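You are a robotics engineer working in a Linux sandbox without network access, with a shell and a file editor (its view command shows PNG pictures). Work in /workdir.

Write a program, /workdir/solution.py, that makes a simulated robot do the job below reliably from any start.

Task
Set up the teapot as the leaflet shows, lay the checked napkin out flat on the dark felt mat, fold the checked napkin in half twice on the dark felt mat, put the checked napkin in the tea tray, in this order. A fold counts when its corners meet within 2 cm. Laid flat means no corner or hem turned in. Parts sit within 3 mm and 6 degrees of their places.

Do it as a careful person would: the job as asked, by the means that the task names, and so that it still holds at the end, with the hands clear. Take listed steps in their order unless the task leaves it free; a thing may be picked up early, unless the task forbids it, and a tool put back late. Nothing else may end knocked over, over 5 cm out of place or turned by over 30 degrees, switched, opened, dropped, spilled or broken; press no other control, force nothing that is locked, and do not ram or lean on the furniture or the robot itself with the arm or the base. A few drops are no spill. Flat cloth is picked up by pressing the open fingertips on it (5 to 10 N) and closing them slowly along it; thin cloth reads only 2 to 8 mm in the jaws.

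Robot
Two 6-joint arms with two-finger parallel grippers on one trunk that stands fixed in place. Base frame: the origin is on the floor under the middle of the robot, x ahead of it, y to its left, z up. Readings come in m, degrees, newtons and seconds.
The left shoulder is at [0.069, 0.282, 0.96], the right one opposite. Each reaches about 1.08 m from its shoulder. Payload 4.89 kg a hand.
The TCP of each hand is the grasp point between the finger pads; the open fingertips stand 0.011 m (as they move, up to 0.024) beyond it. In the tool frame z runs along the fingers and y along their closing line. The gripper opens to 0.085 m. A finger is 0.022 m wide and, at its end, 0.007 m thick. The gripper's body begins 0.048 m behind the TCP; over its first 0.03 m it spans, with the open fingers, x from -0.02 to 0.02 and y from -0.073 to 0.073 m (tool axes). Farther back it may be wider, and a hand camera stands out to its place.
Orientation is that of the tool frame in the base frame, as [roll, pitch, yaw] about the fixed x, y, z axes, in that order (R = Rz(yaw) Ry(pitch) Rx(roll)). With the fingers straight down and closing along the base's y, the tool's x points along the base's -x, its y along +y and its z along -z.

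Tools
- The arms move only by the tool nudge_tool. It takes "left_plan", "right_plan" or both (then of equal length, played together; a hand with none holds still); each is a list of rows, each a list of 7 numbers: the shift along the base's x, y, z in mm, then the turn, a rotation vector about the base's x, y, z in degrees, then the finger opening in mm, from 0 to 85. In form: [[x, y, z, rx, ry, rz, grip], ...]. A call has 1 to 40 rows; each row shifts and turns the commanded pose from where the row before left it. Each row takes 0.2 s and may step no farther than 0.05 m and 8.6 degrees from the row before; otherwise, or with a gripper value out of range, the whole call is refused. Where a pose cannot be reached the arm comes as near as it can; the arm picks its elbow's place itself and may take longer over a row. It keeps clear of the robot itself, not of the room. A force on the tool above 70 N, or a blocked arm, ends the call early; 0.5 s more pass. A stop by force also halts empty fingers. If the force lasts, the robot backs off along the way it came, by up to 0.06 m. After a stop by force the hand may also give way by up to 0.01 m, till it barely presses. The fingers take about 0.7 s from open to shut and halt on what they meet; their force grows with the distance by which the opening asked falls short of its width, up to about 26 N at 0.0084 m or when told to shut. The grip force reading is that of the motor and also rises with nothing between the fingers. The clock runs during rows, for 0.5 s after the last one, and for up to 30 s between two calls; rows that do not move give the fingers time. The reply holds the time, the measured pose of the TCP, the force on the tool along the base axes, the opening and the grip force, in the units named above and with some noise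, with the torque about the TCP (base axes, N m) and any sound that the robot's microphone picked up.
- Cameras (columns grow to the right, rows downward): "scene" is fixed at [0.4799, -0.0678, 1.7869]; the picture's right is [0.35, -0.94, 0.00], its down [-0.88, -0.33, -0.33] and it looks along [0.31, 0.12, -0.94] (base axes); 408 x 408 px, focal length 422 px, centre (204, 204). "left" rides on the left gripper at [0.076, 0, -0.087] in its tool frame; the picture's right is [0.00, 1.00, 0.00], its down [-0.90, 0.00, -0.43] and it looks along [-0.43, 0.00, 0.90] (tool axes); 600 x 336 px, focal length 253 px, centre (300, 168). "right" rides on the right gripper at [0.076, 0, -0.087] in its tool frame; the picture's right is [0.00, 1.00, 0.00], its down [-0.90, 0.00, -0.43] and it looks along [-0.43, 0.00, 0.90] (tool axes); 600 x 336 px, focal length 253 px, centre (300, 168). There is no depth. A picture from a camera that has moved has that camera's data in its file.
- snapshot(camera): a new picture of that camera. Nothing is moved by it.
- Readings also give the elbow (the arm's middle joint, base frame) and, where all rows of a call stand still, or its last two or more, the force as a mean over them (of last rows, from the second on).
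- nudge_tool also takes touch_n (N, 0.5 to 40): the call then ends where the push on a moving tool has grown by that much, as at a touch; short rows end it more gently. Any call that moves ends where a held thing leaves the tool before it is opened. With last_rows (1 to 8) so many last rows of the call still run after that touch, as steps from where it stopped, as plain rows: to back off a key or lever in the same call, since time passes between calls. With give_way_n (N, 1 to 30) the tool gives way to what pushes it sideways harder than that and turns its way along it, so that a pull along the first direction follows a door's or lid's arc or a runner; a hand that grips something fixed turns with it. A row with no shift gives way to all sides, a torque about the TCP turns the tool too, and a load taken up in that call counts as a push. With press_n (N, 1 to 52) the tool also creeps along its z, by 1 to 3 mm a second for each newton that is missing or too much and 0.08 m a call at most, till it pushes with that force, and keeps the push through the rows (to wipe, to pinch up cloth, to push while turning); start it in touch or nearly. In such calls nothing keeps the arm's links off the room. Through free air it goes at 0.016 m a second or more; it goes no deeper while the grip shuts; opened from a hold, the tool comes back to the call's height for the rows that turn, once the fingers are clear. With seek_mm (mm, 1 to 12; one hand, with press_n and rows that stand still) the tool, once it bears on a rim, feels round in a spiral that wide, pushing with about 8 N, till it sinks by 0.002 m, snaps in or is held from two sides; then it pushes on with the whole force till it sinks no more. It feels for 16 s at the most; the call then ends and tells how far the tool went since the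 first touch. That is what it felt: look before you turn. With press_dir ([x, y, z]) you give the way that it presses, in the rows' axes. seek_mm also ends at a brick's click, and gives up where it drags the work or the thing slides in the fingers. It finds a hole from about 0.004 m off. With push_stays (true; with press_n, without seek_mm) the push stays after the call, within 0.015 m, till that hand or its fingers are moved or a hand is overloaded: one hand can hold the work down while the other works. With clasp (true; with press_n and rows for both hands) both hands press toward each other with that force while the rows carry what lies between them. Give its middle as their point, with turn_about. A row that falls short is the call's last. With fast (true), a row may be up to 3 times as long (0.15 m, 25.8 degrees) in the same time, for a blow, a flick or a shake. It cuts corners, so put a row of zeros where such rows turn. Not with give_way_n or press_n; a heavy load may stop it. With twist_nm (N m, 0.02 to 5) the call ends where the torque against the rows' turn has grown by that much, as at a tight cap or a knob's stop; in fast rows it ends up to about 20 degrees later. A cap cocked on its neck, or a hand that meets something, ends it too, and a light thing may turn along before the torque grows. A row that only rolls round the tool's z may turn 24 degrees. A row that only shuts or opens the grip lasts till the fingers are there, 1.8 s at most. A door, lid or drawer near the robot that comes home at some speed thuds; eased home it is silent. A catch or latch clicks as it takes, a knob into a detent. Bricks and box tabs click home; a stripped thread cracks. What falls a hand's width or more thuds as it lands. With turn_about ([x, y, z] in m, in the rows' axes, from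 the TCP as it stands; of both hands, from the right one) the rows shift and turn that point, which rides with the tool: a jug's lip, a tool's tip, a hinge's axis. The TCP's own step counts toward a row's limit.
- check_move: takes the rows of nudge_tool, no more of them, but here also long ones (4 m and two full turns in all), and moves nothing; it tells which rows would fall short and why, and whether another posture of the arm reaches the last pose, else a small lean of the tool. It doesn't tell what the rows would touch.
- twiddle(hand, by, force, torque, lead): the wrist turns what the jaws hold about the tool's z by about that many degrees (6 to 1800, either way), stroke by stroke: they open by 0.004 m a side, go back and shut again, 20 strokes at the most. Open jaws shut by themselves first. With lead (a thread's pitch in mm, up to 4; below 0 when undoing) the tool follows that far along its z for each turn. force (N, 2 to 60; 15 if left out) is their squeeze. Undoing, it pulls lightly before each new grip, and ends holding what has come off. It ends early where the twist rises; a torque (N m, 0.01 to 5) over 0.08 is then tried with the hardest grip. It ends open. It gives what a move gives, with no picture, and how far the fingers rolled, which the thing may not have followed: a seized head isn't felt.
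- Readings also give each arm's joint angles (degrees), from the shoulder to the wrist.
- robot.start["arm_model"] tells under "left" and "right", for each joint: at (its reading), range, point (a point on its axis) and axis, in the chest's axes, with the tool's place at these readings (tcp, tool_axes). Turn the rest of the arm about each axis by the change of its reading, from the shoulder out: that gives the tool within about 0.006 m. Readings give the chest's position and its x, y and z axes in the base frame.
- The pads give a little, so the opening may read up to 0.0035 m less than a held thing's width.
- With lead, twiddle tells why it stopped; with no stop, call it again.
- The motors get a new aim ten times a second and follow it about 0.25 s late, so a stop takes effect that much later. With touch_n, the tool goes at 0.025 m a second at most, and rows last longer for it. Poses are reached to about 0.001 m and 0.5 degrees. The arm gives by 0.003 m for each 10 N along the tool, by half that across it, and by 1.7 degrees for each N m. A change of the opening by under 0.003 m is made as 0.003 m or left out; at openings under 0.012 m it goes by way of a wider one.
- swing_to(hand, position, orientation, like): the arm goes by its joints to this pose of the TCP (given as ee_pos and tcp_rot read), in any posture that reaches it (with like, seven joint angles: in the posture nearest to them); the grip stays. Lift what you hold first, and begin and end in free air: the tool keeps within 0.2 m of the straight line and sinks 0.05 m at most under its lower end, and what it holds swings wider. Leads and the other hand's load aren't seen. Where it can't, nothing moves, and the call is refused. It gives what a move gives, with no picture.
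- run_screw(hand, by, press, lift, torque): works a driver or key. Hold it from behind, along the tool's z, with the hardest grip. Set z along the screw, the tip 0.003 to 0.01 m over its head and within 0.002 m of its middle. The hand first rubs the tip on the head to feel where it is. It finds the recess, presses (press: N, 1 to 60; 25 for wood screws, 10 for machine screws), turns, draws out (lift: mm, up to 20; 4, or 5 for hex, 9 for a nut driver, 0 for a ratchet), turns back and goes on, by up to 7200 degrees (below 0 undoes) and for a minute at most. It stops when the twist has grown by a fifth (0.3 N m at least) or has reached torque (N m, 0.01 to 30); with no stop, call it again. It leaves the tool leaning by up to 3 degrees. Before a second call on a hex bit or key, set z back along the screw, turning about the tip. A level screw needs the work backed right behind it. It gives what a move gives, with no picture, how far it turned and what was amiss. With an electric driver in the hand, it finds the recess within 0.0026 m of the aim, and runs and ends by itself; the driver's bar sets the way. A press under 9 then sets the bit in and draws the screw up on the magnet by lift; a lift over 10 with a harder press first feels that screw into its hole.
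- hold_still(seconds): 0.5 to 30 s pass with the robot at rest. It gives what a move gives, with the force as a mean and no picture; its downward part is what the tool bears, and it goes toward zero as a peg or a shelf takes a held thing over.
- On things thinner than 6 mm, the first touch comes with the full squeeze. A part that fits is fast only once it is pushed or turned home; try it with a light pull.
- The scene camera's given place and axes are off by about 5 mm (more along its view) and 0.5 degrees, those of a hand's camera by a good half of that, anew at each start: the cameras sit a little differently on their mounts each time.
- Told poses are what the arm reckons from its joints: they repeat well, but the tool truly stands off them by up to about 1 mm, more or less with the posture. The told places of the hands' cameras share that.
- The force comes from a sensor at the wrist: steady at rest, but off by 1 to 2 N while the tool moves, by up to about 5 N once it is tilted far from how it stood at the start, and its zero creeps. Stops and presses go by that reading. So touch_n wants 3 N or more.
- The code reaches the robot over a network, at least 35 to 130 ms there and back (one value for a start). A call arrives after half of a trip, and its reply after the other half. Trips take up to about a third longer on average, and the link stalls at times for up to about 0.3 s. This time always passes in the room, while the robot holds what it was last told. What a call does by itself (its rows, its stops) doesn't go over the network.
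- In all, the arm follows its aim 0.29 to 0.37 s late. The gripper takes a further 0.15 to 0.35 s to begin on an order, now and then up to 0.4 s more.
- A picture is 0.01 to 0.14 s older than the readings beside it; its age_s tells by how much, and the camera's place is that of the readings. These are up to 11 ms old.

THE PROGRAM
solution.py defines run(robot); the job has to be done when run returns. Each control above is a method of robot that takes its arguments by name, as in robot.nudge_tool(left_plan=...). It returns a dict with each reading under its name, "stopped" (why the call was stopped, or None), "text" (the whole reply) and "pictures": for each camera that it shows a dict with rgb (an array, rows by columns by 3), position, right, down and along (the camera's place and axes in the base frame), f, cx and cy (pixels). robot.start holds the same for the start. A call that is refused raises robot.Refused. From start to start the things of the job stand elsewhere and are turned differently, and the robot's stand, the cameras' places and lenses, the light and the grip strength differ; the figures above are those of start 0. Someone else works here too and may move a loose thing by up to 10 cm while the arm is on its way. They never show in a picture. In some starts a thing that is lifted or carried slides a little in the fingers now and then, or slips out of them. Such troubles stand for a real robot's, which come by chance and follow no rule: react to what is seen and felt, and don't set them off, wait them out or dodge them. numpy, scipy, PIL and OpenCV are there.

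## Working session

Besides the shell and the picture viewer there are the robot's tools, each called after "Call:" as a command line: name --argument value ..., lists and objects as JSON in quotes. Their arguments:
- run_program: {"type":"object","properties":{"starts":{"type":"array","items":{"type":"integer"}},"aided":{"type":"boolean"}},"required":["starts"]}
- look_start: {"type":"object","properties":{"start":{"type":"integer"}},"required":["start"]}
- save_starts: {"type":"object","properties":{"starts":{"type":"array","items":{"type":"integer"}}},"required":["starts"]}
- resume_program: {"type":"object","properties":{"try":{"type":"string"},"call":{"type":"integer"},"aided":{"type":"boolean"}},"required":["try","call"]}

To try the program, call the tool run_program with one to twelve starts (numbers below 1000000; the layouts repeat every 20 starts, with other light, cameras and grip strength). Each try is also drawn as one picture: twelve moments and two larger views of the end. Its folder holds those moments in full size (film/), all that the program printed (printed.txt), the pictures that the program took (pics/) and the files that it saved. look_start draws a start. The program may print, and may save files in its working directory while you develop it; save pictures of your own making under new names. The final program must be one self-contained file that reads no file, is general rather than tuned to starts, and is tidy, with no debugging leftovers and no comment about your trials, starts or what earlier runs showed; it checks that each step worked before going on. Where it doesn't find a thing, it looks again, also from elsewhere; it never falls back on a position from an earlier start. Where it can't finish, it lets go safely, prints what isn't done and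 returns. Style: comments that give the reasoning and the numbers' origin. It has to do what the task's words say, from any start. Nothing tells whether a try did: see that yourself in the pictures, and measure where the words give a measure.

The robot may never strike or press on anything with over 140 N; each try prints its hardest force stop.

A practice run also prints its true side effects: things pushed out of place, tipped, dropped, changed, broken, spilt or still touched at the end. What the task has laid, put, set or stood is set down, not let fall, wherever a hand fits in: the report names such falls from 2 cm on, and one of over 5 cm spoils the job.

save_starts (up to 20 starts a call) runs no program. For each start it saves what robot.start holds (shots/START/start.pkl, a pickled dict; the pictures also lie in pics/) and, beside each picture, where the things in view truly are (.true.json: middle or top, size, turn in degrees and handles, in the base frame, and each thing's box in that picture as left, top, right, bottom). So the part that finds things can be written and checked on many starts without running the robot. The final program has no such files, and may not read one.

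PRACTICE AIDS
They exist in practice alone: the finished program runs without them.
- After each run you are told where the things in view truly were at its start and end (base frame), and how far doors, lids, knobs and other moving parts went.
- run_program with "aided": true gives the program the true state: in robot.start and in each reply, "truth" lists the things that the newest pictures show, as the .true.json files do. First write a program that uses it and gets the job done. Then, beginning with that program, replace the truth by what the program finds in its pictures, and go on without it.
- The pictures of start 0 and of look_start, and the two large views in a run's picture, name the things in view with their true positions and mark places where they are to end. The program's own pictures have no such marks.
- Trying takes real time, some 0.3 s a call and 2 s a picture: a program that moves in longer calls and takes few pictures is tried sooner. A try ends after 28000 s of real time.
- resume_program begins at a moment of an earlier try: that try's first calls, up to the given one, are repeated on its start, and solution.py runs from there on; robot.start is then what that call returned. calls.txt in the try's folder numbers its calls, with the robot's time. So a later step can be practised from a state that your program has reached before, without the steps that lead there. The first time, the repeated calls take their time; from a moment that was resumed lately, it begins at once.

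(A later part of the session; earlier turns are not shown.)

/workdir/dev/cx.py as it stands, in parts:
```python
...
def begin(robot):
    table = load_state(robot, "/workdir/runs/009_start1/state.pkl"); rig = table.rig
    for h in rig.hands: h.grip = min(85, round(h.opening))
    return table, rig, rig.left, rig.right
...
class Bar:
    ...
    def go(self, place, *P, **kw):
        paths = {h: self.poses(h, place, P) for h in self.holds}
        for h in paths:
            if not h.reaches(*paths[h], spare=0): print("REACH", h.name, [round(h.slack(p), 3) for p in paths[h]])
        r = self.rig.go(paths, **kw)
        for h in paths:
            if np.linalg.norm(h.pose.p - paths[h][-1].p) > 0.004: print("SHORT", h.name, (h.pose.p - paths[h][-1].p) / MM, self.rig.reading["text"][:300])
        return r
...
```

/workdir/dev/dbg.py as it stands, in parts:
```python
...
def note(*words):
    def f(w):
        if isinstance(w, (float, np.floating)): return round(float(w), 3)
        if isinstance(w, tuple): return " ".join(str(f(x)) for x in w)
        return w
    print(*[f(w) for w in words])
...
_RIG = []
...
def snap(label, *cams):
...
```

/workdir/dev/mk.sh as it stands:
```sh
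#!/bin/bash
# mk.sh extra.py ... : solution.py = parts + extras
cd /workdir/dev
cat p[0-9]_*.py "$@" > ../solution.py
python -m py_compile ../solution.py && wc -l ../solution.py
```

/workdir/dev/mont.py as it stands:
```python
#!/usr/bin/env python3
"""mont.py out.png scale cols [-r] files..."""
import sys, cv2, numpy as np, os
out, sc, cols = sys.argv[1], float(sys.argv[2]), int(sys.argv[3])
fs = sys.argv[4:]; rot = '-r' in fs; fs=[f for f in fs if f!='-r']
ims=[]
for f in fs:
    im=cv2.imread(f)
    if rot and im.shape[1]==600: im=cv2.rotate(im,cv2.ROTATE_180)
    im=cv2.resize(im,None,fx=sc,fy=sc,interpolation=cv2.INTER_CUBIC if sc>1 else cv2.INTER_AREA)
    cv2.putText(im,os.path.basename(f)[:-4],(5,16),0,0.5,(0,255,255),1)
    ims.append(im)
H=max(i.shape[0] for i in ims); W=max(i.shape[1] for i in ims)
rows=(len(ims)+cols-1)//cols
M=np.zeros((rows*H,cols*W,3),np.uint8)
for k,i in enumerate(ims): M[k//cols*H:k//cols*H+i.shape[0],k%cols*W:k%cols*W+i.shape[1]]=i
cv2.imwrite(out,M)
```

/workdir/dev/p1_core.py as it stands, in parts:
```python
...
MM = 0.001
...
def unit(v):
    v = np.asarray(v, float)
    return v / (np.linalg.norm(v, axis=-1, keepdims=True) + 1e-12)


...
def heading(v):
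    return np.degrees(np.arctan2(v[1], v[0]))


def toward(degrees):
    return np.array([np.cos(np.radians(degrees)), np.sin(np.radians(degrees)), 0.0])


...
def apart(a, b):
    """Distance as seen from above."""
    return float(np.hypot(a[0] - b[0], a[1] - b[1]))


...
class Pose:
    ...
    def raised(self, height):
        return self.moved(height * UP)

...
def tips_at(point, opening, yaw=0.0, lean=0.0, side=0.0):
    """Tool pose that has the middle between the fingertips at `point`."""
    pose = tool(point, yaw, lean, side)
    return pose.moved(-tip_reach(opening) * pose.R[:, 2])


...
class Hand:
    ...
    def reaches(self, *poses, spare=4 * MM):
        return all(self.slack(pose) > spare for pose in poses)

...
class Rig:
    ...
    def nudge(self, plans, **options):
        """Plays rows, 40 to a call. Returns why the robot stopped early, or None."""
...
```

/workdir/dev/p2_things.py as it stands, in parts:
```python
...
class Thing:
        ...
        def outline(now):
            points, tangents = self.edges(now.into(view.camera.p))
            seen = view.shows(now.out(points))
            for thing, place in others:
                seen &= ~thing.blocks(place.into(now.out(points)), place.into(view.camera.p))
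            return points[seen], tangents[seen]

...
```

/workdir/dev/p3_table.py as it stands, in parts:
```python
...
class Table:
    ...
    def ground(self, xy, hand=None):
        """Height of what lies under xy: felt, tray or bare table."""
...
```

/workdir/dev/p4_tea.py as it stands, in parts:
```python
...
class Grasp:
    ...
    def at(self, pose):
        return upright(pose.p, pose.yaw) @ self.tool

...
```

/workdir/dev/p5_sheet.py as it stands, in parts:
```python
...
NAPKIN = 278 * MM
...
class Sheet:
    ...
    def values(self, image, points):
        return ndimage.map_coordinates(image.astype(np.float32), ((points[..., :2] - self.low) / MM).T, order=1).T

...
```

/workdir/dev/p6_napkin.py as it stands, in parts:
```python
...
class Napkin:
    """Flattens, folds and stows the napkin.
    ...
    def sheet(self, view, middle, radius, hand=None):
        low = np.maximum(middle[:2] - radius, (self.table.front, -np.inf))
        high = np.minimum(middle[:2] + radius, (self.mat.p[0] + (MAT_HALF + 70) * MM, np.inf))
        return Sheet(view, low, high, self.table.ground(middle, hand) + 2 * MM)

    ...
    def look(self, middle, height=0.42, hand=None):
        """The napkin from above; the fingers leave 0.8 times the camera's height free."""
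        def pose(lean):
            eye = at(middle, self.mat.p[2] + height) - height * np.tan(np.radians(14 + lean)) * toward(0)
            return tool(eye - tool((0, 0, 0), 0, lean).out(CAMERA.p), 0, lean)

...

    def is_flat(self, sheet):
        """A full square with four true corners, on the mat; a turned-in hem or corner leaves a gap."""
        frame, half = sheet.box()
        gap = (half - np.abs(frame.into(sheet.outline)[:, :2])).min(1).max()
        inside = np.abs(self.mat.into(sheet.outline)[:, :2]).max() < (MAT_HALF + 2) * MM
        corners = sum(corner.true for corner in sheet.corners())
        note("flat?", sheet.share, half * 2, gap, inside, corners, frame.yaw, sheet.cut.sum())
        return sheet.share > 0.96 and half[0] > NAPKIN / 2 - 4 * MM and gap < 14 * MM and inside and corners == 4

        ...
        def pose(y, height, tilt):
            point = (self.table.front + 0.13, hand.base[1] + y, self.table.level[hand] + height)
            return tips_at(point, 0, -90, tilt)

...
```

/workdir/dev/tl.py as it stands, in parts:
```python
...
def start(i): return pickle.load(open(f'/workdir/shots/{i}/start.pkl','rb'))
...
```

View /workdir/v/a.png

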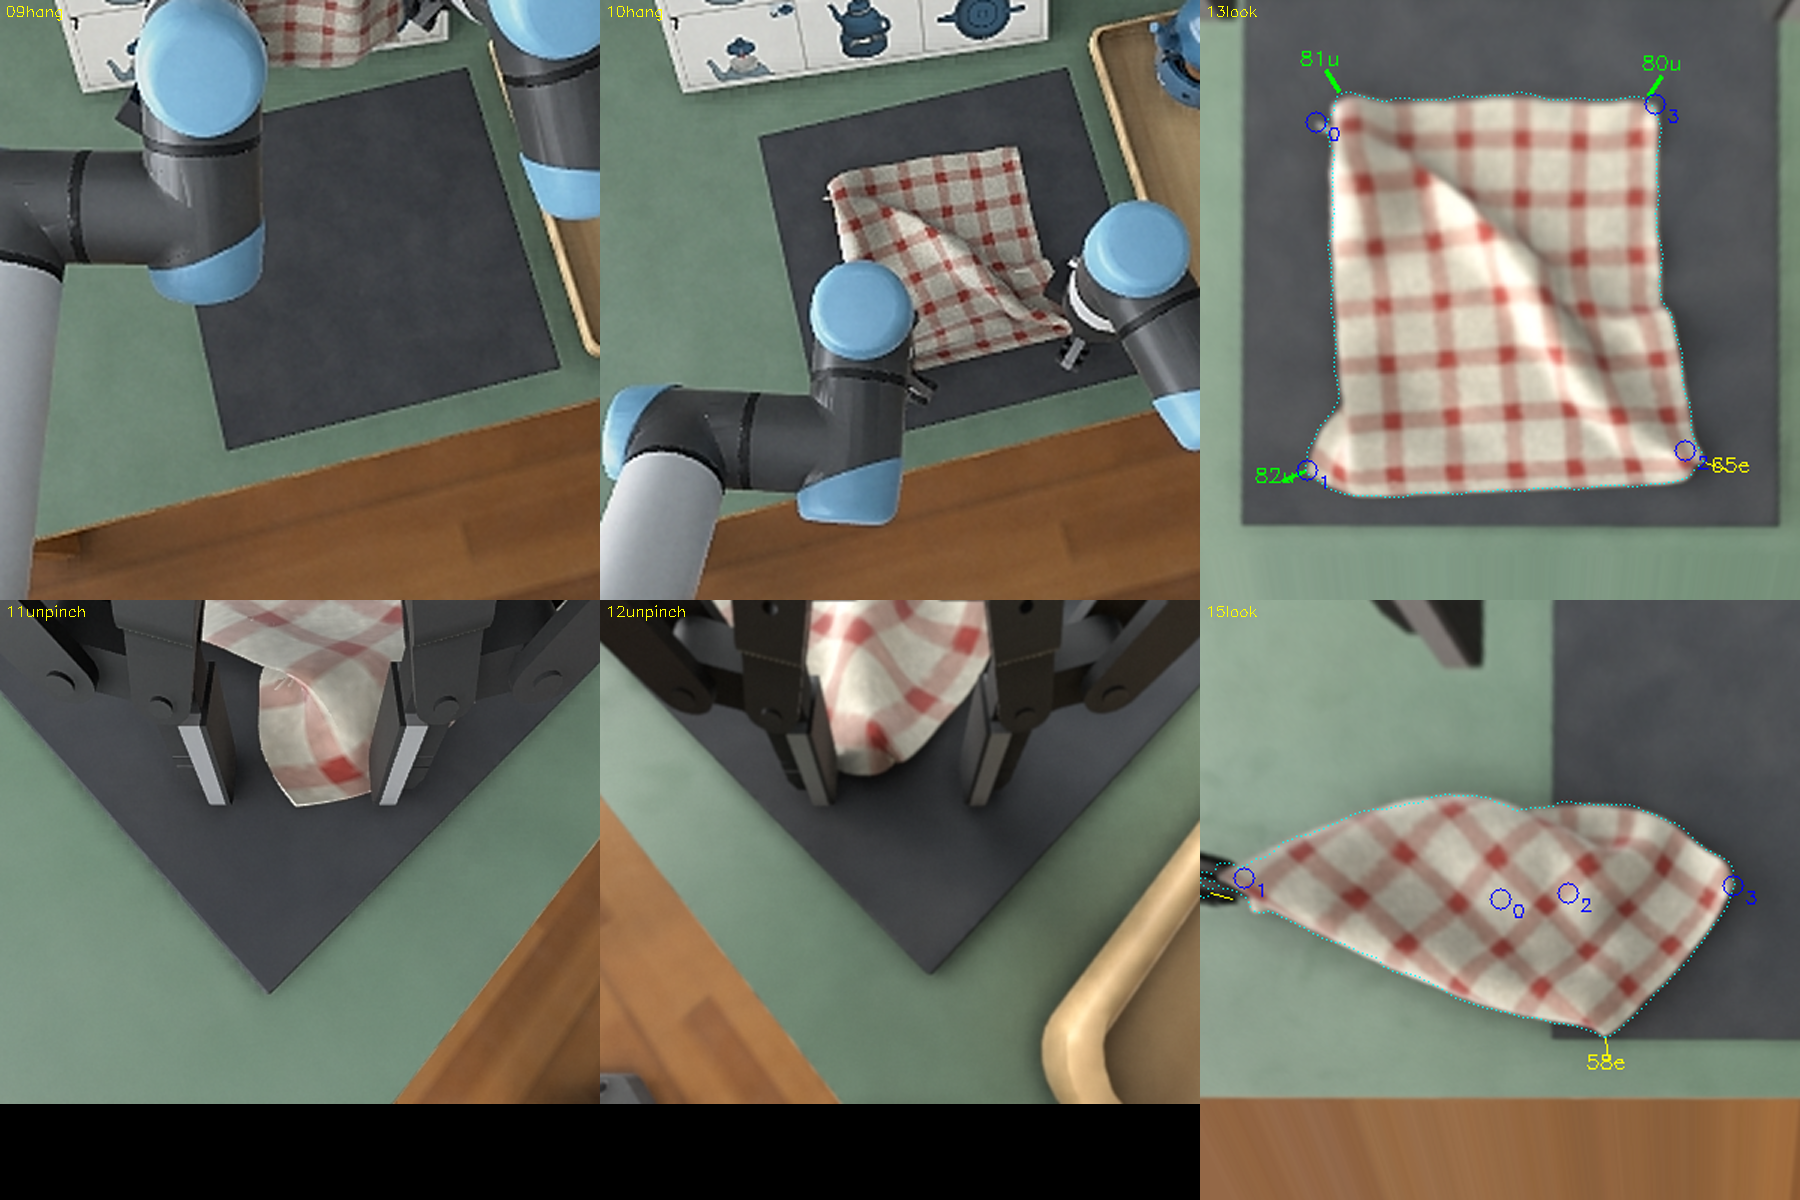

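```bash
cd /workdir/dev; for f in c5 c6 c7 c8 c9; do echo "## $f"; cat $f.py; done; for r in 015 016 017 018 019 020; do echo $r; ls ../runs/${r}_start1 | tr '\n' ' '; echo; done; cat ../runs/018_start1/printed.txt | cut -c1-250
```

```text
## c5
def run(robot):
    table = load_state(robot, "/workdir/runs/009_start1/state.pkl"); rig = table.rig
    L, R = rig.left, rig.right
    L.grip = 85; R.grip = 40
    t = nap(rig, "t0")
    K = np.array(t["own_corners"])
    hem = unit(at(K[0] - K[3], 0)); inward = np.cross(hem, UP)
    a = heading(inward)
    for i, (span, press, step) in enumerate([(32, 10, 4), (45, 7, 4), (60, 7, 4), (85, 7, 4), (60, 10, 8), (45, 15, 4)]):
        trial(table, L, K[3] + (0.06 + 0.032 * i) * hem + 0.016 * inward, a, span, press, step, f"q{i}")
## c6
def run(robot):
    table = load_state(robot, "/workdir/runs/009_start1/state.pkl"); rig = table.rig
    L, R = rig.left, rig.right
    L.grip = 85; R.grip = 40
    t = nap(rig, "t0")
    K = np.array(t["own_corners"])
    hem = unit(at(K[0] - K[3], 0)); inward = np.cross(hem, UP)
    pinch(table, L, K[0] - 0.013 * hem + 0.028 * inward, -inward, name="pl")
    pinch(table, R, K[3] + 0.013 * hem + 0.048 * inward, -inward, name="pr")
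    p = {h: h.pose for h in (L, R)}
    rig.go({h: [p[h].raised(0.04).moved(0.01 * inward)] for h in (L, R)}, speed=0.08, rest=1)
    for h in (L, R): state(h); shot(rig, h.name, "u" + h.name[0])
    rig.go({h: [p[h].raised(0.005)] for h in (L, R)}, speed=0.08, rest=1)
    unpinch(table, {L: -inward, R: -inward})
    for h in (L, R): shot(rig, h.name, "o" + h.name[0])
    rig.go({h: [h.pose.raised(0.04)] for h in (L, R)}, speed=0.08, rest=1)
    for h in (L, R): shot(rig, h.name, "z" + h.name[0])
    table.park(R)
    top_view(table, L, (0.76, -0.03), "t1", 0.22)
## c7
def run(robot):
    table = load_state(robot, "/workdir/runs/009_start1/state.pkl"); rig = table.rig
    L, R = rig.left, rig.right
    L.grip = 85; R.grip = 40
    t = nap(rig, "t0")
    K = np.array(t["own_corners"])
    hem = unit(at(K[0] - K[3], 0)); inward = np.cross(hem, UP)
    pinch(table, L, K[0] - 0.014 * hem + 0.05 * inward, -inward)
    pinch(table, R, K[3] + 0.014 * hem + 0.05 * inward, -inward)
    rig.go({h: [h.pose.raised(0.05)] for h in (L, R)}, speed=0.08)
    def pair(x, z, half, side=0):
        return {L: tips_at((x, -0.03 + half, z), 0, -90, 0, side), R: tips_at((x, -0.03 - half, z), 0, 90, 0, -side)}
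    def both(*P, **kw):
        P = [pair(*p) for p in P]
        return rig.go({h: [p[h] for p in P] for h in (L, R)}, **kw)
    both((0.8, 1.04, 0.112, 20), speed=0.15, rest=2); state(L); state(R)
    print(both((0.8, 1.04, 0.145, 20), speed=0.01, touch_n=3)); state(L); state(R)
    half = apart(L.pose.p, R.pose.p) / 2; print("half", half)
    half -= 0.003
    both((0.8, 1.04, half, 20), speed=0.02, rest=2); state(L); state(R)
    shot(rig, "left", "h1")
    both((1.02, 1.03, half, 45), rest=3, speed=0.15); nap(rig, "h2", "left")
    both((0.99, 1.0, half, 45), (0.9, 0.93, half, 30), speed=0.15);  nap(rig, "h3", "left")
    both((0.74, 0.775, half, 0), (0.715, 0.755, half, 0), speed=0.15); nap(rig, "h4", "left")
    both((0.71, 0.748, half, 0), speed=0.05)
    unpinch(table, {L: (-1, 0, 0), R: (-1, 0, 0)})
    shot(rig, "left", "o1"); shot(rig, "right", "o2")
    rig.go({h: [backed(h.pose, 0.05)] for h in (L, R)}, speed=0.08)
    table.park(R)
    top_view(table, L, (0.8, -0.03), "t1", 0.22)
    table.park(L); nap(rig, "s2")
## c8
def run(robot):
    table = load_state(robot, "/workdir/runs/009_start1/state.pkl"); rig = table.rig
    L, R = rig.left, rig.right
    L.grip = 85; R.grip = 40
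    t = nap(rig, "t0")
    K = np.array(t["own_corners"])
    hem = unit(at(K[0] - K[3], 0)); inward = np.cross(hem, UP)
    pinch(table, L, K[0] - 0.018 * hem + 0.05 * inward, -inward)
    pinch(table, R, K[3] + 0.018 * hem + 0.05 * inward, -inward)
    print("apart", apart(L.pose.p, R.pose.p))
    def st(label): print(label, "w %.1f %.1f" % (L.opening, R.opening), "gf", rig.reading["left_gripper_force"], rig.reading["right_gripper_force"], L.force, R.force, rig.reading["stopped"])
    rig.go({h: [h.pose.raised(0.05)] for h in (L, R)}, speed=0.08); st("up")
    def pair(x, z, half, side=0):
        return {L: tips_at((x, -0.03 + half, z), 0, -90, 0, side), R: tips_at((x, -0.03 - half, z), 0, 90, 0, -side)}
    def both(*P, **kw):
        P = [pair(*p) for p in P]
        return rig.go({h: [p[h] for p in P] for h in (L, R)}, **kw)
    half = 0.119
    for z in (0.86, 0.93, 1.0, 1.04):
        both((0.82, z, half, 0), speed=0.1, rest=1); st(z)
    shot(rig, "left", "h1"); shot(rig, "right", "h1r")
    both((1.0, 1.04, half, 45), rest=3, speed=0.1); nap(rig, "h2", "left"); st("far")
    both((0.98, 1.01, half, 45), (0.89, 0.93, half, 30), speed=0.12);  nap(rig, "h3", "left"); st("mid")
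    both((0.74, 0.775, half, 0), (0.715, 0.755, half, 0), speed=0.12); nap(rig, "h4", "left"); st("down")
    both((0.71, 0.748, half, 0), speed=0.05)
    unpinch(table, {L: (-1, 0, 0), R: (-1, 0, 0)})
    shot(rig, "left", "o1"); shot(rig, "right", "o2")
    rig.go({h: [backed(h.pose, 0.05)] for h in (L, R)}, speed=0.08)
    table.park(R)
    top_view(table, L, (0.8, -0.03), "t1", 0.22)
    table.park(L); nap(rig, "s2")
## c9
def run(robot):
    table = load_state(robot, "/workdir/runs/009_start1/state.pkl"); rig = table.rig
    L, R = rig.left, rig.right
    L.grip = 85; R.grip = 40
    t = nap(rig, "t0")
    K = np.array(t["own_corners"])
    hem = unit(at(K[0] - K[3], 0)); inward = np.cross(hem, UP)
    pinch(table, L, K[0] - 0.018 * hem + 0.048 * inward, -inward)
    pinch(table, R, K[3] + 0.018 * hem + 0.048 * inward, -inward)
    print("apart", apart(L.pose.p, R.pose.p))
    rig.go({h: [h.pose.raised(0.05)] for h in (L, R)}, speed=0.08); st(rig, "up")
    half = 0.121
    both(table, (0.85, 0.25, half, 15), (1.0, 0.27, half, 45), rest=3, speed=0.12); nap(rig, "h2", "left"); st(rig, "far")
    both(table, (0.98, 0.24, half, 45), (0.89, 0.18, half, 30), (0.73, 0.04, half, 0), (0.715, 0.022, half, 0), speed=0.12); nap(rig, "h4", "left"); shot(rig, "right", "h5"); st(rig, "down")
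    both(table, (0.725, 0.002, half, 0), speed=0.04)
    shot(rig, "left", "h6"); shot(rig, "right", "h7")
    rig.nudge({h: [[0] * 7] * 3 + [[-5, 0, 0, 0, 0, 0, 0]] * 4 for h in (L, R)}, press_n=3, press_dir=[0, 0, -1])
    unpinch(table, {L: (-1, 0, 0), R: (-1, 0, 0)})
    shot(rig, "left", "o1"); shot(rig, "right", "o2")
    rig.go({h: [backed(h.pose, 0.05)] for h in (L, R)}, speed=0.08)
    table.park(R)
    top_view(table, L, (0.76, -0.03), "t1", 0.26)
    table.park(L); nap(rig, "s2")
015
calls.txt film film.png ol.pkl ol.png or.pkl or.png pics pla.pkl pla.png plb.pkl plb.png pra.pkl pra.png prb.pkl prb.png printed.txt solution.py t0.pkl t0.png t1.pkl t1.png ul.pkl ul.png ur.pkl ur.png zl.pkl zl.png zr.pkl zr.png 
016
calls.txt film film.png h1.pkl h1.png h2.pkl h2.png h3.pkl h3.png h4.pkl h4.png o1.pkl o1.png o2.pkl o2.png pics printed.txt s2.pkl s2.png solution.py t0.pkl t0.png t1.pkl t1.png 
017
calls.txt film film.png h1.pkl h1.png h1r.pkl h1r.png h2.pkl h2.png h3.pkl h3.png h4.pkl h4.png o1.pkl o1.png o2.pkl o2.png pics printed.txt s2.pkl s2.png solution.py t0.pkl t0.png t1.pkl t1.png 
018
calls.txt film film.png h2.pkl h2.png h4.pkl h4.png h5.pkl h5.png h6.pkl h6.png h7.pkl h7.png o1.pkl o1.png o2.pkl o2.png pics printed.txt s2.pkl s2.png solution.py t0.pkl t0.png t1.pkl t1.png 
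019
calls.txt film film.png h2.pkl h2.png h3.pkl h3.png h4.pkl h4.png h5.pkl h5.png o1.pkl o1.png o2.pkl o2.png pics pla.pkl pla.png plb.pkl plb.png pra.pkl pra.png prb.pkl prb.png printed.txt s2.pkl s2.png solution.py t0.pkl t0.png t1.pkl t1.png 
020
calls.txt film film.png pics printed.txt solution.py 
t0 {'centre': [0.855, -0.014, 0.747], 'top_z': 0.766, 'own_corners': [[0.775, 0.151, 0.744], [0.936, 0.086, 0.754], [0.957, -0.137, 0.766], [0.706, -0.116, 0.744]], 'lies_open': 0.78}
gathered left p [0.8101 0.123  0.768 ] F [-3.7, 1.4, 6.7] T [-0.11, 0.02, 0.0] w 11.5 gf 0.0 None t 427.5
pinched left p [0.8111 0.1227 0.7678] F [-0.7, 0.1, 5.7] T [-0.08, -0.01, 0.0] w 2.8 gf 3.2 None t 433.4
gathered right p [ 0.7503 -0.1084  0.7688] F [-2.8, 1.8, 7.5] T [0.04, 0.1, 0.0] w 12.0 gf 0.0 None t 445.9
pinched right p [ 0.7519 -0.1086  0.7689] F [2.6, -0.1, 6.5] T [-0.01, 0.0, 0.02] w 3.6 gf 3.4 None t 451.8
apart 0.23871621480844113
up w 2.5 2.0 gf 1.5 20.4 None
h2 {'centre': [1.012, -0.029, 0.919], 'top_z': 1.023, 'own_corners': [[1.008, 0.106, 0.996], [1.016, 0.106, 0.796], [1.021, -0.162, 0.795], [1.003, -0.159, 0.991]], 'lies_open': 0.16}
far w 2.0 2.0 gf 21.1 20.9 None
h4 {'centre': [0.808, -0.03, 0.749], 'top_z': 0.781, 'own_corners': [[0.713, 0.106, 0.748], [0.94, 0.105, 0.744], [0.936, -0.168, 0.756], [0.709, -0.158, 0.745]], 'lies_open': 0.85}
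down w 2.0 2.0 gf 21.2 20.6 None
unpinched left p [0.6828 0.0904 0.7655] F [2.8, 0.0, 4.1] T [-0.04, 0.11, 0.01] w 44.8 gf 0.1 None t 469.3
unpinched right p [ 0.6823 -0.1516  0.7663] F [1.5, -1.1, 4.2] T [0.03, 0.19, 0.01] w 45.6 gf 0.1 None t 469.3
t1 {'centre': [0.794, -0.03, 0.746], 'top_z': 0.762, 'own_corners': [[0.655, 0.103, 0.744], [0.931, 0.104, 0.744], [0.926, -0.168, 0.757], [0.652, -0.157, 0.745]], 'lies_open': 0.95}
s2 {'centre': [0.794, -0.03, 0.746], 'top_z': 0.762, 'own_corners': [[0.655, 0.103, 0.744], [0.931, 0.104, 0.744], [0.926, -0.168, 0.757], [0.652, -0.157, 0.745]], 'lies_open': 0.95}
```

```bash
cd /workdir/runs; cat ../dev/c10.py; cut -c1-230 019_start1/printed.txt; python ../dev/mont.py /workdir/v/a.png 0.8 4 -r 018_start1/{h2,h4,h5,h6,h7,o1,o2,t1}.png 019_start1/{pla,plb,h2,h4,h5,o1,o2,t1}.png 015_start1/{pla,plb,ul,ol,zl,pra,ur,t1}.png
```

```text
def run(robot):
    table = load_state(robot, "/workdir/runs/009_start1/state.pkl"); rig = table.rig
    L, R = rig.left, rig.right
    L.grip = 85; R.grip = 45
    t = nap(rig, "t0")
    K = np.array(t["own_corners"])
    oL, oR = toward(135), toward(-135)
    pinch(table, L, K[0] - 0.05 * oL, oL, yaw=45, name="pl")
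    pinch(table, R, K[3] - 0.036 * oR, oR, yaw=-45, name="pr")
    print("apart", apart(L.pose.p, R.pose.p))
    half = apart(L.pose.p, R.pose.p) / 2 + 0.003
    rig.go({h: [h.pose.raised(0.05)] for h in (L, R)}, speed=0.08); st(rig, "up")
    pair(table, (0.85, 0.25, half, 15), (1.0, 0.28, half, 45), yaw=45, rest=3, speed=0.12); nap(rig, "h2", "left"); shot(rig, "right", "h3"); st(rig, "far")
    pair(table, (0.98, 0.25, half, 45), (0.89, 0.18, half, 30), (0.73, 0.04, half, 0), (0.715, 0.022, half, 0), yaw=45, speed=0.12); nap(rig, "h4", "left"); shot(rig, "right", "h5"); st(rig, "down")
    pair(table, (0.722, 0.002, half - 0.005, 0), yaw=45, speed=0.04)
    rig.nudge({h: [[0] * 7] * 3 + [[-5, h.side * 1.2, 0, 0, 0, 0, 0]] * 4 for h in (L, R)}, press_n=3, press_dir=[0, 0, -1])
    unpinch(table, {L: oL, R: oR})
    shot(rig, "left", "o1"); shot(rig, "right", "o2")
    rig.go({h: [backed(h.pose, 0.05)] for h in (L, R)}, speed=0.08)
    table.park(R)
    top_view(table, L, (0.76, -0.03), "t1", 0.26)
    table.park(L); nap(rig, "s2")
t0 {'centre': [0.794, -0.03, 0.746], 'top_z': 0.762, 'own_corners': [[0.655, 0.103, 0.744], [0.931, 0.104, 0.744], [0.926, -0.168, 0.757], [0.652, -0.157, 0.745]], 'lies_open': 0.95}
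gathered left p [0.6848 0.0732 0.768 ] F [-2.0, 2.5, 8.4] T [0.09, 0.17, -0.02] w 11.2 gf 1.8 None t 496.4
pinched left p [0.6849 0.0727 0.7678] F [-1.8, 1.5, 7.7] T [-0.03, 0.05, -0.01] w 1.7 gf 3.2 None t 502.3
gathered right p [ 0.6732 -0.136   0.7684] F [-1.1, -0.8, 7.3] T [0.19, -0.07, 0.03] w 12.3 gf 0.1 None t 512.3
pinched right p [ 0.674  -0.135   0.7687] F [1.7, 1.4, 7.5] T [0.12, 0.02, 0.02] w 2.5 gf 6.3 None t 518.2
apart 0.20762253867117098
up w 1.1 2.5 gf 2.6 6.4 None
h2 {'centre': [0.842, -0.095, 0.817], 'top_z': 0.978, 'own_corners': [[0.812, -0.116, 0.744], [0.888, 0.047, 0.744], [0.954, -0.206, 0.771], [0.829, -0.139, 0.975]], 'lies_open': 0.38}
far w 0.0 2.5 gf 0.1 6.4 stopped in row 10 (left hand): the held thing left the tool; the commanded pose is now the measured one
h4 {'centre': [0.86, -0.117, 0.755], 'top_z': 0.782, 'own_corners': [[0.898, -0.137, 0.755], [0.92, -0.016, 0.744], [0.957, -0.152, 0.744], [0.715, -0.139, 0.771]], 'lies_open': 0.41}
down w 0.0 2.5 gf 0.0 6.1 None
unpinched left p [0.6869 0.0923 0.7641] F [-0.4, -0.9, 2.9] T [-0.08, 0.0, 0.05] w 44.8 gf 0.1 None t 534.7
unpinched right p [ 0.6868 -0.1524  0.7663] F [0.4, 2.2, 4.2] T [0.08, 0.04, 0.04] w 45.6 gf 1.1 None t 534.7
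t1 {'centre': [0.848, -0.115, 0.754], 'top_z': 0.783, 'own_corners': [[0.896, -0.14, 0.75], [0.921, -0.016, 0.744], [0.941, -0.146, 0.748], [0.692, -0.148, 0.752]], 'lies_open': 0.43}
s2 {'centre': [0.848, -0.115, 0.754], 'top_z': 0.783, 'own_corners': [[0.896, -0.14, 0.75], [0.921, -0.016, 0.744], [0.941, -0.146, 0.748], [0.692, -0.148, 0.752]], 'lies_open': 0.43}
```

View /workdir/v/a.png

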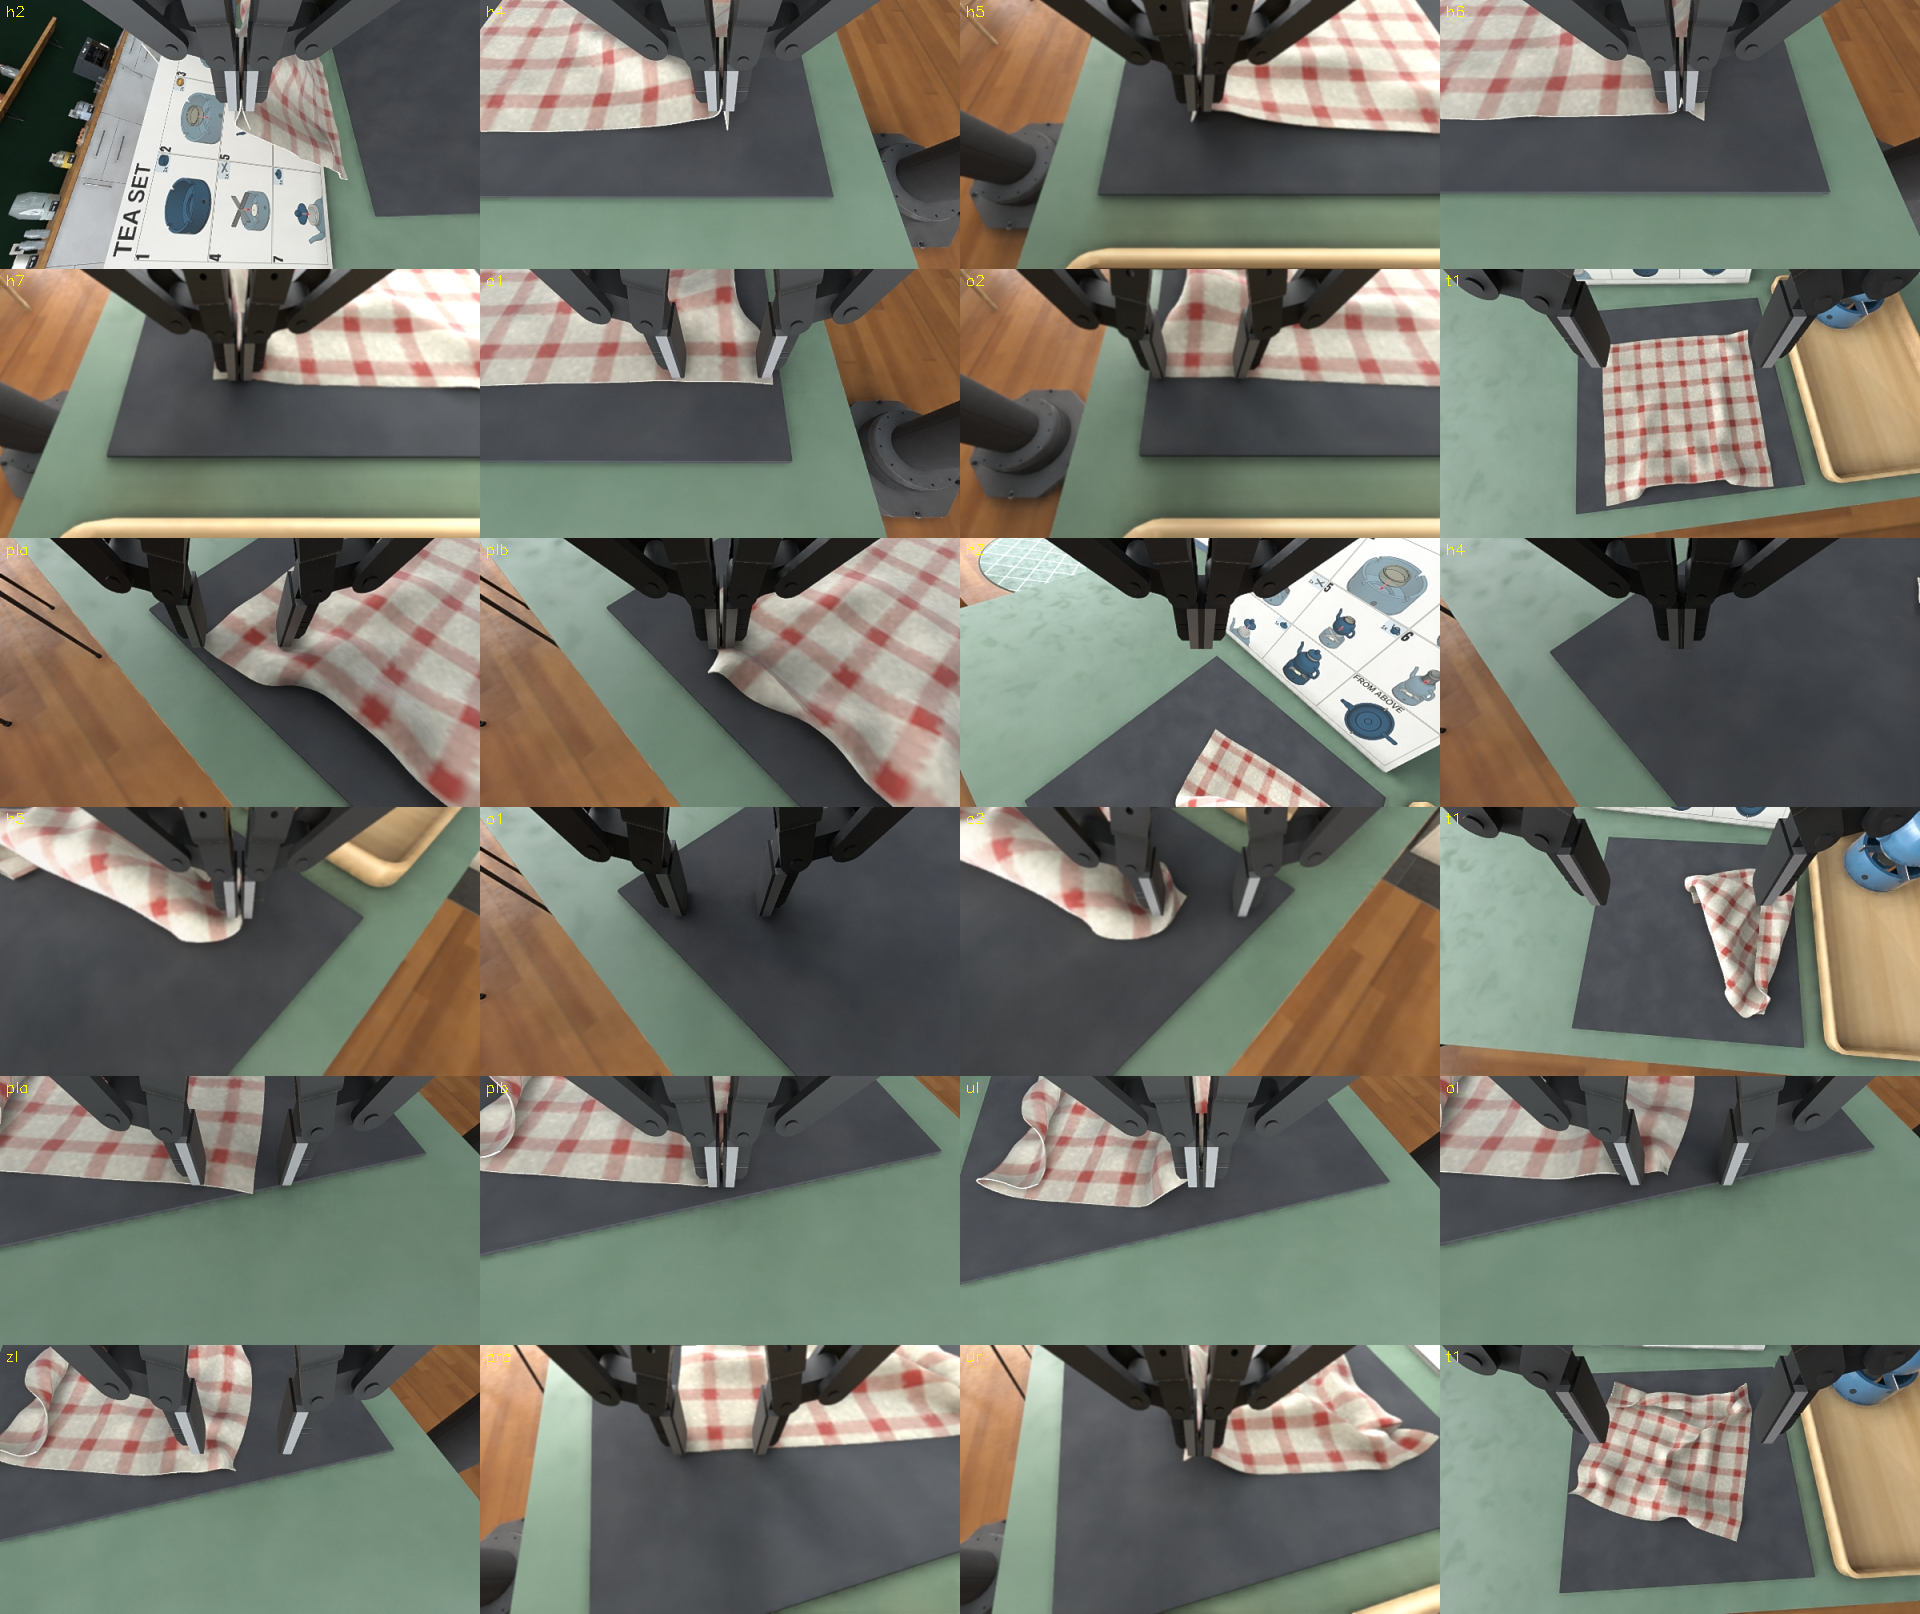

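```bash
cd /workdir/dev; python - <<'E'
s=open('p6_napkin.py').read()
a=s.index('    def is_flat(self, sheet):')
new='''    def stroke(self, lines, press=4.0):
        """Presses the shut fingertips on the cloth and draws them along each hand's line, all in step.
        The pads grip the cloth better than the felt does, so it goes along until it is taut."""
        poses = {}
        for hand, line in lines.items():
            for lean in range(0, 46, 5):
                poses[hand] = [tips_at(at(point, self.table.ground(point, hand) + 11 * MM * np.sin(np.radians(lean))),
                                       0, heading(line[1] - hand.base), lean) for point in line]
                if hand.reaches(*poses[hand], *(pose.raised(0.05) for pose in poses[hand])):
                    break
            hand.grip = 0
        self.rig.go({hand: [start.raised(0.08), start.raised(0.04)] for hand, (start, _) in poses.items()})
        self.rig.go({hand: [start.raised(3 * MM)] for hand, (start, _) in poses.items()}, speed=0.08, rest=1)
        count = int(max(apart(*line) for line in lines.values()) / (8 * MM)) + 1
        stopped = self.rig.nudge({hand: [[0] * 7] * 5 + [[*at(b - a, 0) / MM / count, 0, 0, 0, 0]] * count for hand, (a, b) in lines.items()},
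                       press_n=press, press_dir=[0, 0, -1])
        note("stroke", stopped, [hand.force for hand in lines])
        snap("stroke", *(hand.name for hand in lines))
        self.rig.go({hand: [hand.pose.raised(0.05)] for hand in lines}, speed=0.1)

'''
s=s[:a]+new+s[a:]
open('p6_napkin.py','w').write(s)
E
cat > c24.py <<'E'
def four(sheet):
    return [sheet.outline[(sheet.outline @ toward(a)).argmax()] for a in (135, 45, -45, -135)]
def run(robot):
    table, rig, L, R = begin(robot)
    n = Napkin(table); _RIG[:] = [None, rig]
    mid = n.mat.p
    for k in range(3):
        sh = n.look(mid); n.is_flat(sh)
        nl, fl, fr, nr = four(sh)
        a, b = [(nl, fr), (fl, nr), (nl, nr)][k]
        d = unit(a - b); want = NAPKIN * (1.414 if k < 2 else 1)
        more = (want - apart(a, b)) / 2 + 0.008
        print("more", more)
        ia, ib = unit(sh.middle - a), unit(sh.middle - b)
        n.stroke({L: (a + 0.028 * ia, a + 0.028 * ia + more * d), R: (b + 0.028 * ib, b + 0.028 * ib - more * d)})
    n.is_flat(n.look(mid))
E
./mk.sh dbg.py cx.py c24.py
```

```text
1956 ../solution.py
```

Call:
resume_program --try "035_start1" --call 235 --aided true

```text
start 1: the program ran to its end; ended at 471 s after 34 calls; force stops 0; side effects: none; picture: runs/036_start1/film.png
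truly, at the start (base frame, m): tealight glass middle [0.716, -0.19, 0.749], turned 104.0 degrees; tealight middle [0.701, -0.1, 0.751], turned 128.0 degrees; warmer cross middle [0.724, 0.044, 0.75], turned -48.0 degrees; teapot middle [0.907, 0.044, 0.781], turned 112.0 degrees; tea infuser middle [0.791, -0.19, 0.773], turned -86.0 degrees; teapot lid middle [0.853, -0.113, 0.759], turned 176.0 degrees; checked napkin middle [0.797, 0.299, 0.758], its own corners [[0.742, 0.395, 0.757], [0.775, 0.283, 0.741], [0.828, 0.185, 0.741], [0.843, 0.395, 0.741]], 33% lying open; dark felt mat top [0.828, -0.03, 0.743], turned 180.0 degrees; tea tray top [0.843, -0.36, 0.746], turned 180.0 degrees; tea tray middle [0.843, -0.36, 0.752], turned -90.0 degrees
truly, at the end (base frame, m): tealight glass middle [0.97, -0.36, 0.758], turned 74.0 degrees; tealight middle [0.97, -0.36, 0.764], turned 105.0 degrees; warmer cross middle [0.97, -0.361, 0.789], turned -90.0 degrees; teapot middle [0.97, -0.358, 0.834], turned -90.0 degrees; tea infuser middle [0.971, -0.359, 0.852], turned -100.0 degrees; teapot lid middle [0.972, -0.359, 0.891], turned 159.0 degrees; checked napkin middle [0.798, -0.029, 0.745], its own corners [[0.929, 0.115, 0.744], [0.667, 0.1, 0.745], [0.666, -0.176, 0.744], [0.932, -0.156, 0.744]], 93% lying open; dark felt mat top [0.828, -0.03, 0.743], turned 180.0 degrees; tea tray top [0.843, -0.36, 0.746], turned 180.0 degrees; tea set leaflet middle [1.158, 0.004, 0.873], turned -95.0 degrees
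01look t 421.3 open 0.76 top 0.775 K [[908, 94, 759], [684, 104, 745], [697, -147, 744], [928, -127, 744]] near 232.0 all 336.0
flat? 0.781 [0.2651 0.2693] 0.031 True 3 90.507 0
more 0.03656311396692812
stroke None [array([ 1.8, -1.8,  4.8]), array([-2.1,  0.9,  3.3])]
02stroke t 429.5 open 0.87 K [[903, 96, 756], [661, 121, 745], [684, -152, 744], [957, -149, 744]] tips [[677, 109, 744], [931, -133, 745]] w [0.0, 0.0]
04look t 437.2 open 0.86 top 0.774 K [[903, 94, 760], [663, 116, 745], [685, -153, 744], [954, -149, 744]] near 269.0 all 394.0
flat? 0.885 [0.2775 0.2923] 0.042 True 0 90.959 45
more 0.03613430206900705
stroke None [array([-2.3, -1.1,  4.6]), array([2. , 0.9, 3. ])]
05stroke t 445.9 open 0.94 K [[929, 120, 743], [668, 98, 744], [661, -178, 744], [931, -156, 744]] tips [[917, 100, 744], [677, -156, 745]] w [0.0, 0.0]
07look t 455.1 open 0.92 top 0.758 K [[930, 116, 746], [668, 98, 744], [666, -172, 744], [932, -156, 744]] near 266.0 all 391.0
flat? 0.929 [0.2796 0.2897] 0.019 True 2 1.219 98
more 0.012991604740598427
stroke None [array([-0.2, -2.5,  4.3]), array([0.4, 3.1, 3.5])]
08stroke t 462.6 open 0.93 K [[929, 114, 744], [668, 102, 745], [664, -178, 743], [932, -156, 744]] tips [[688, 90, 744], [684, -161, 745]] w [0.0, 0.0]
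10look t 470.9 open 0.93 top 0.755 K [[929, 115, 744], [667, 100, 745], [666, -176, 744], [932, -156, 744]] near 267.0 all 392.0
flat? 0.949 [0.274 0.296] 0.022 True 2 180.0 131
```

```bash
cd /workdir/runs/036_start1; python ../../dev/mont.py /workdir/v/a.png 1 5 $(ls [0-9][0-9]*.png | head -30)
```

```text
(no output)
```

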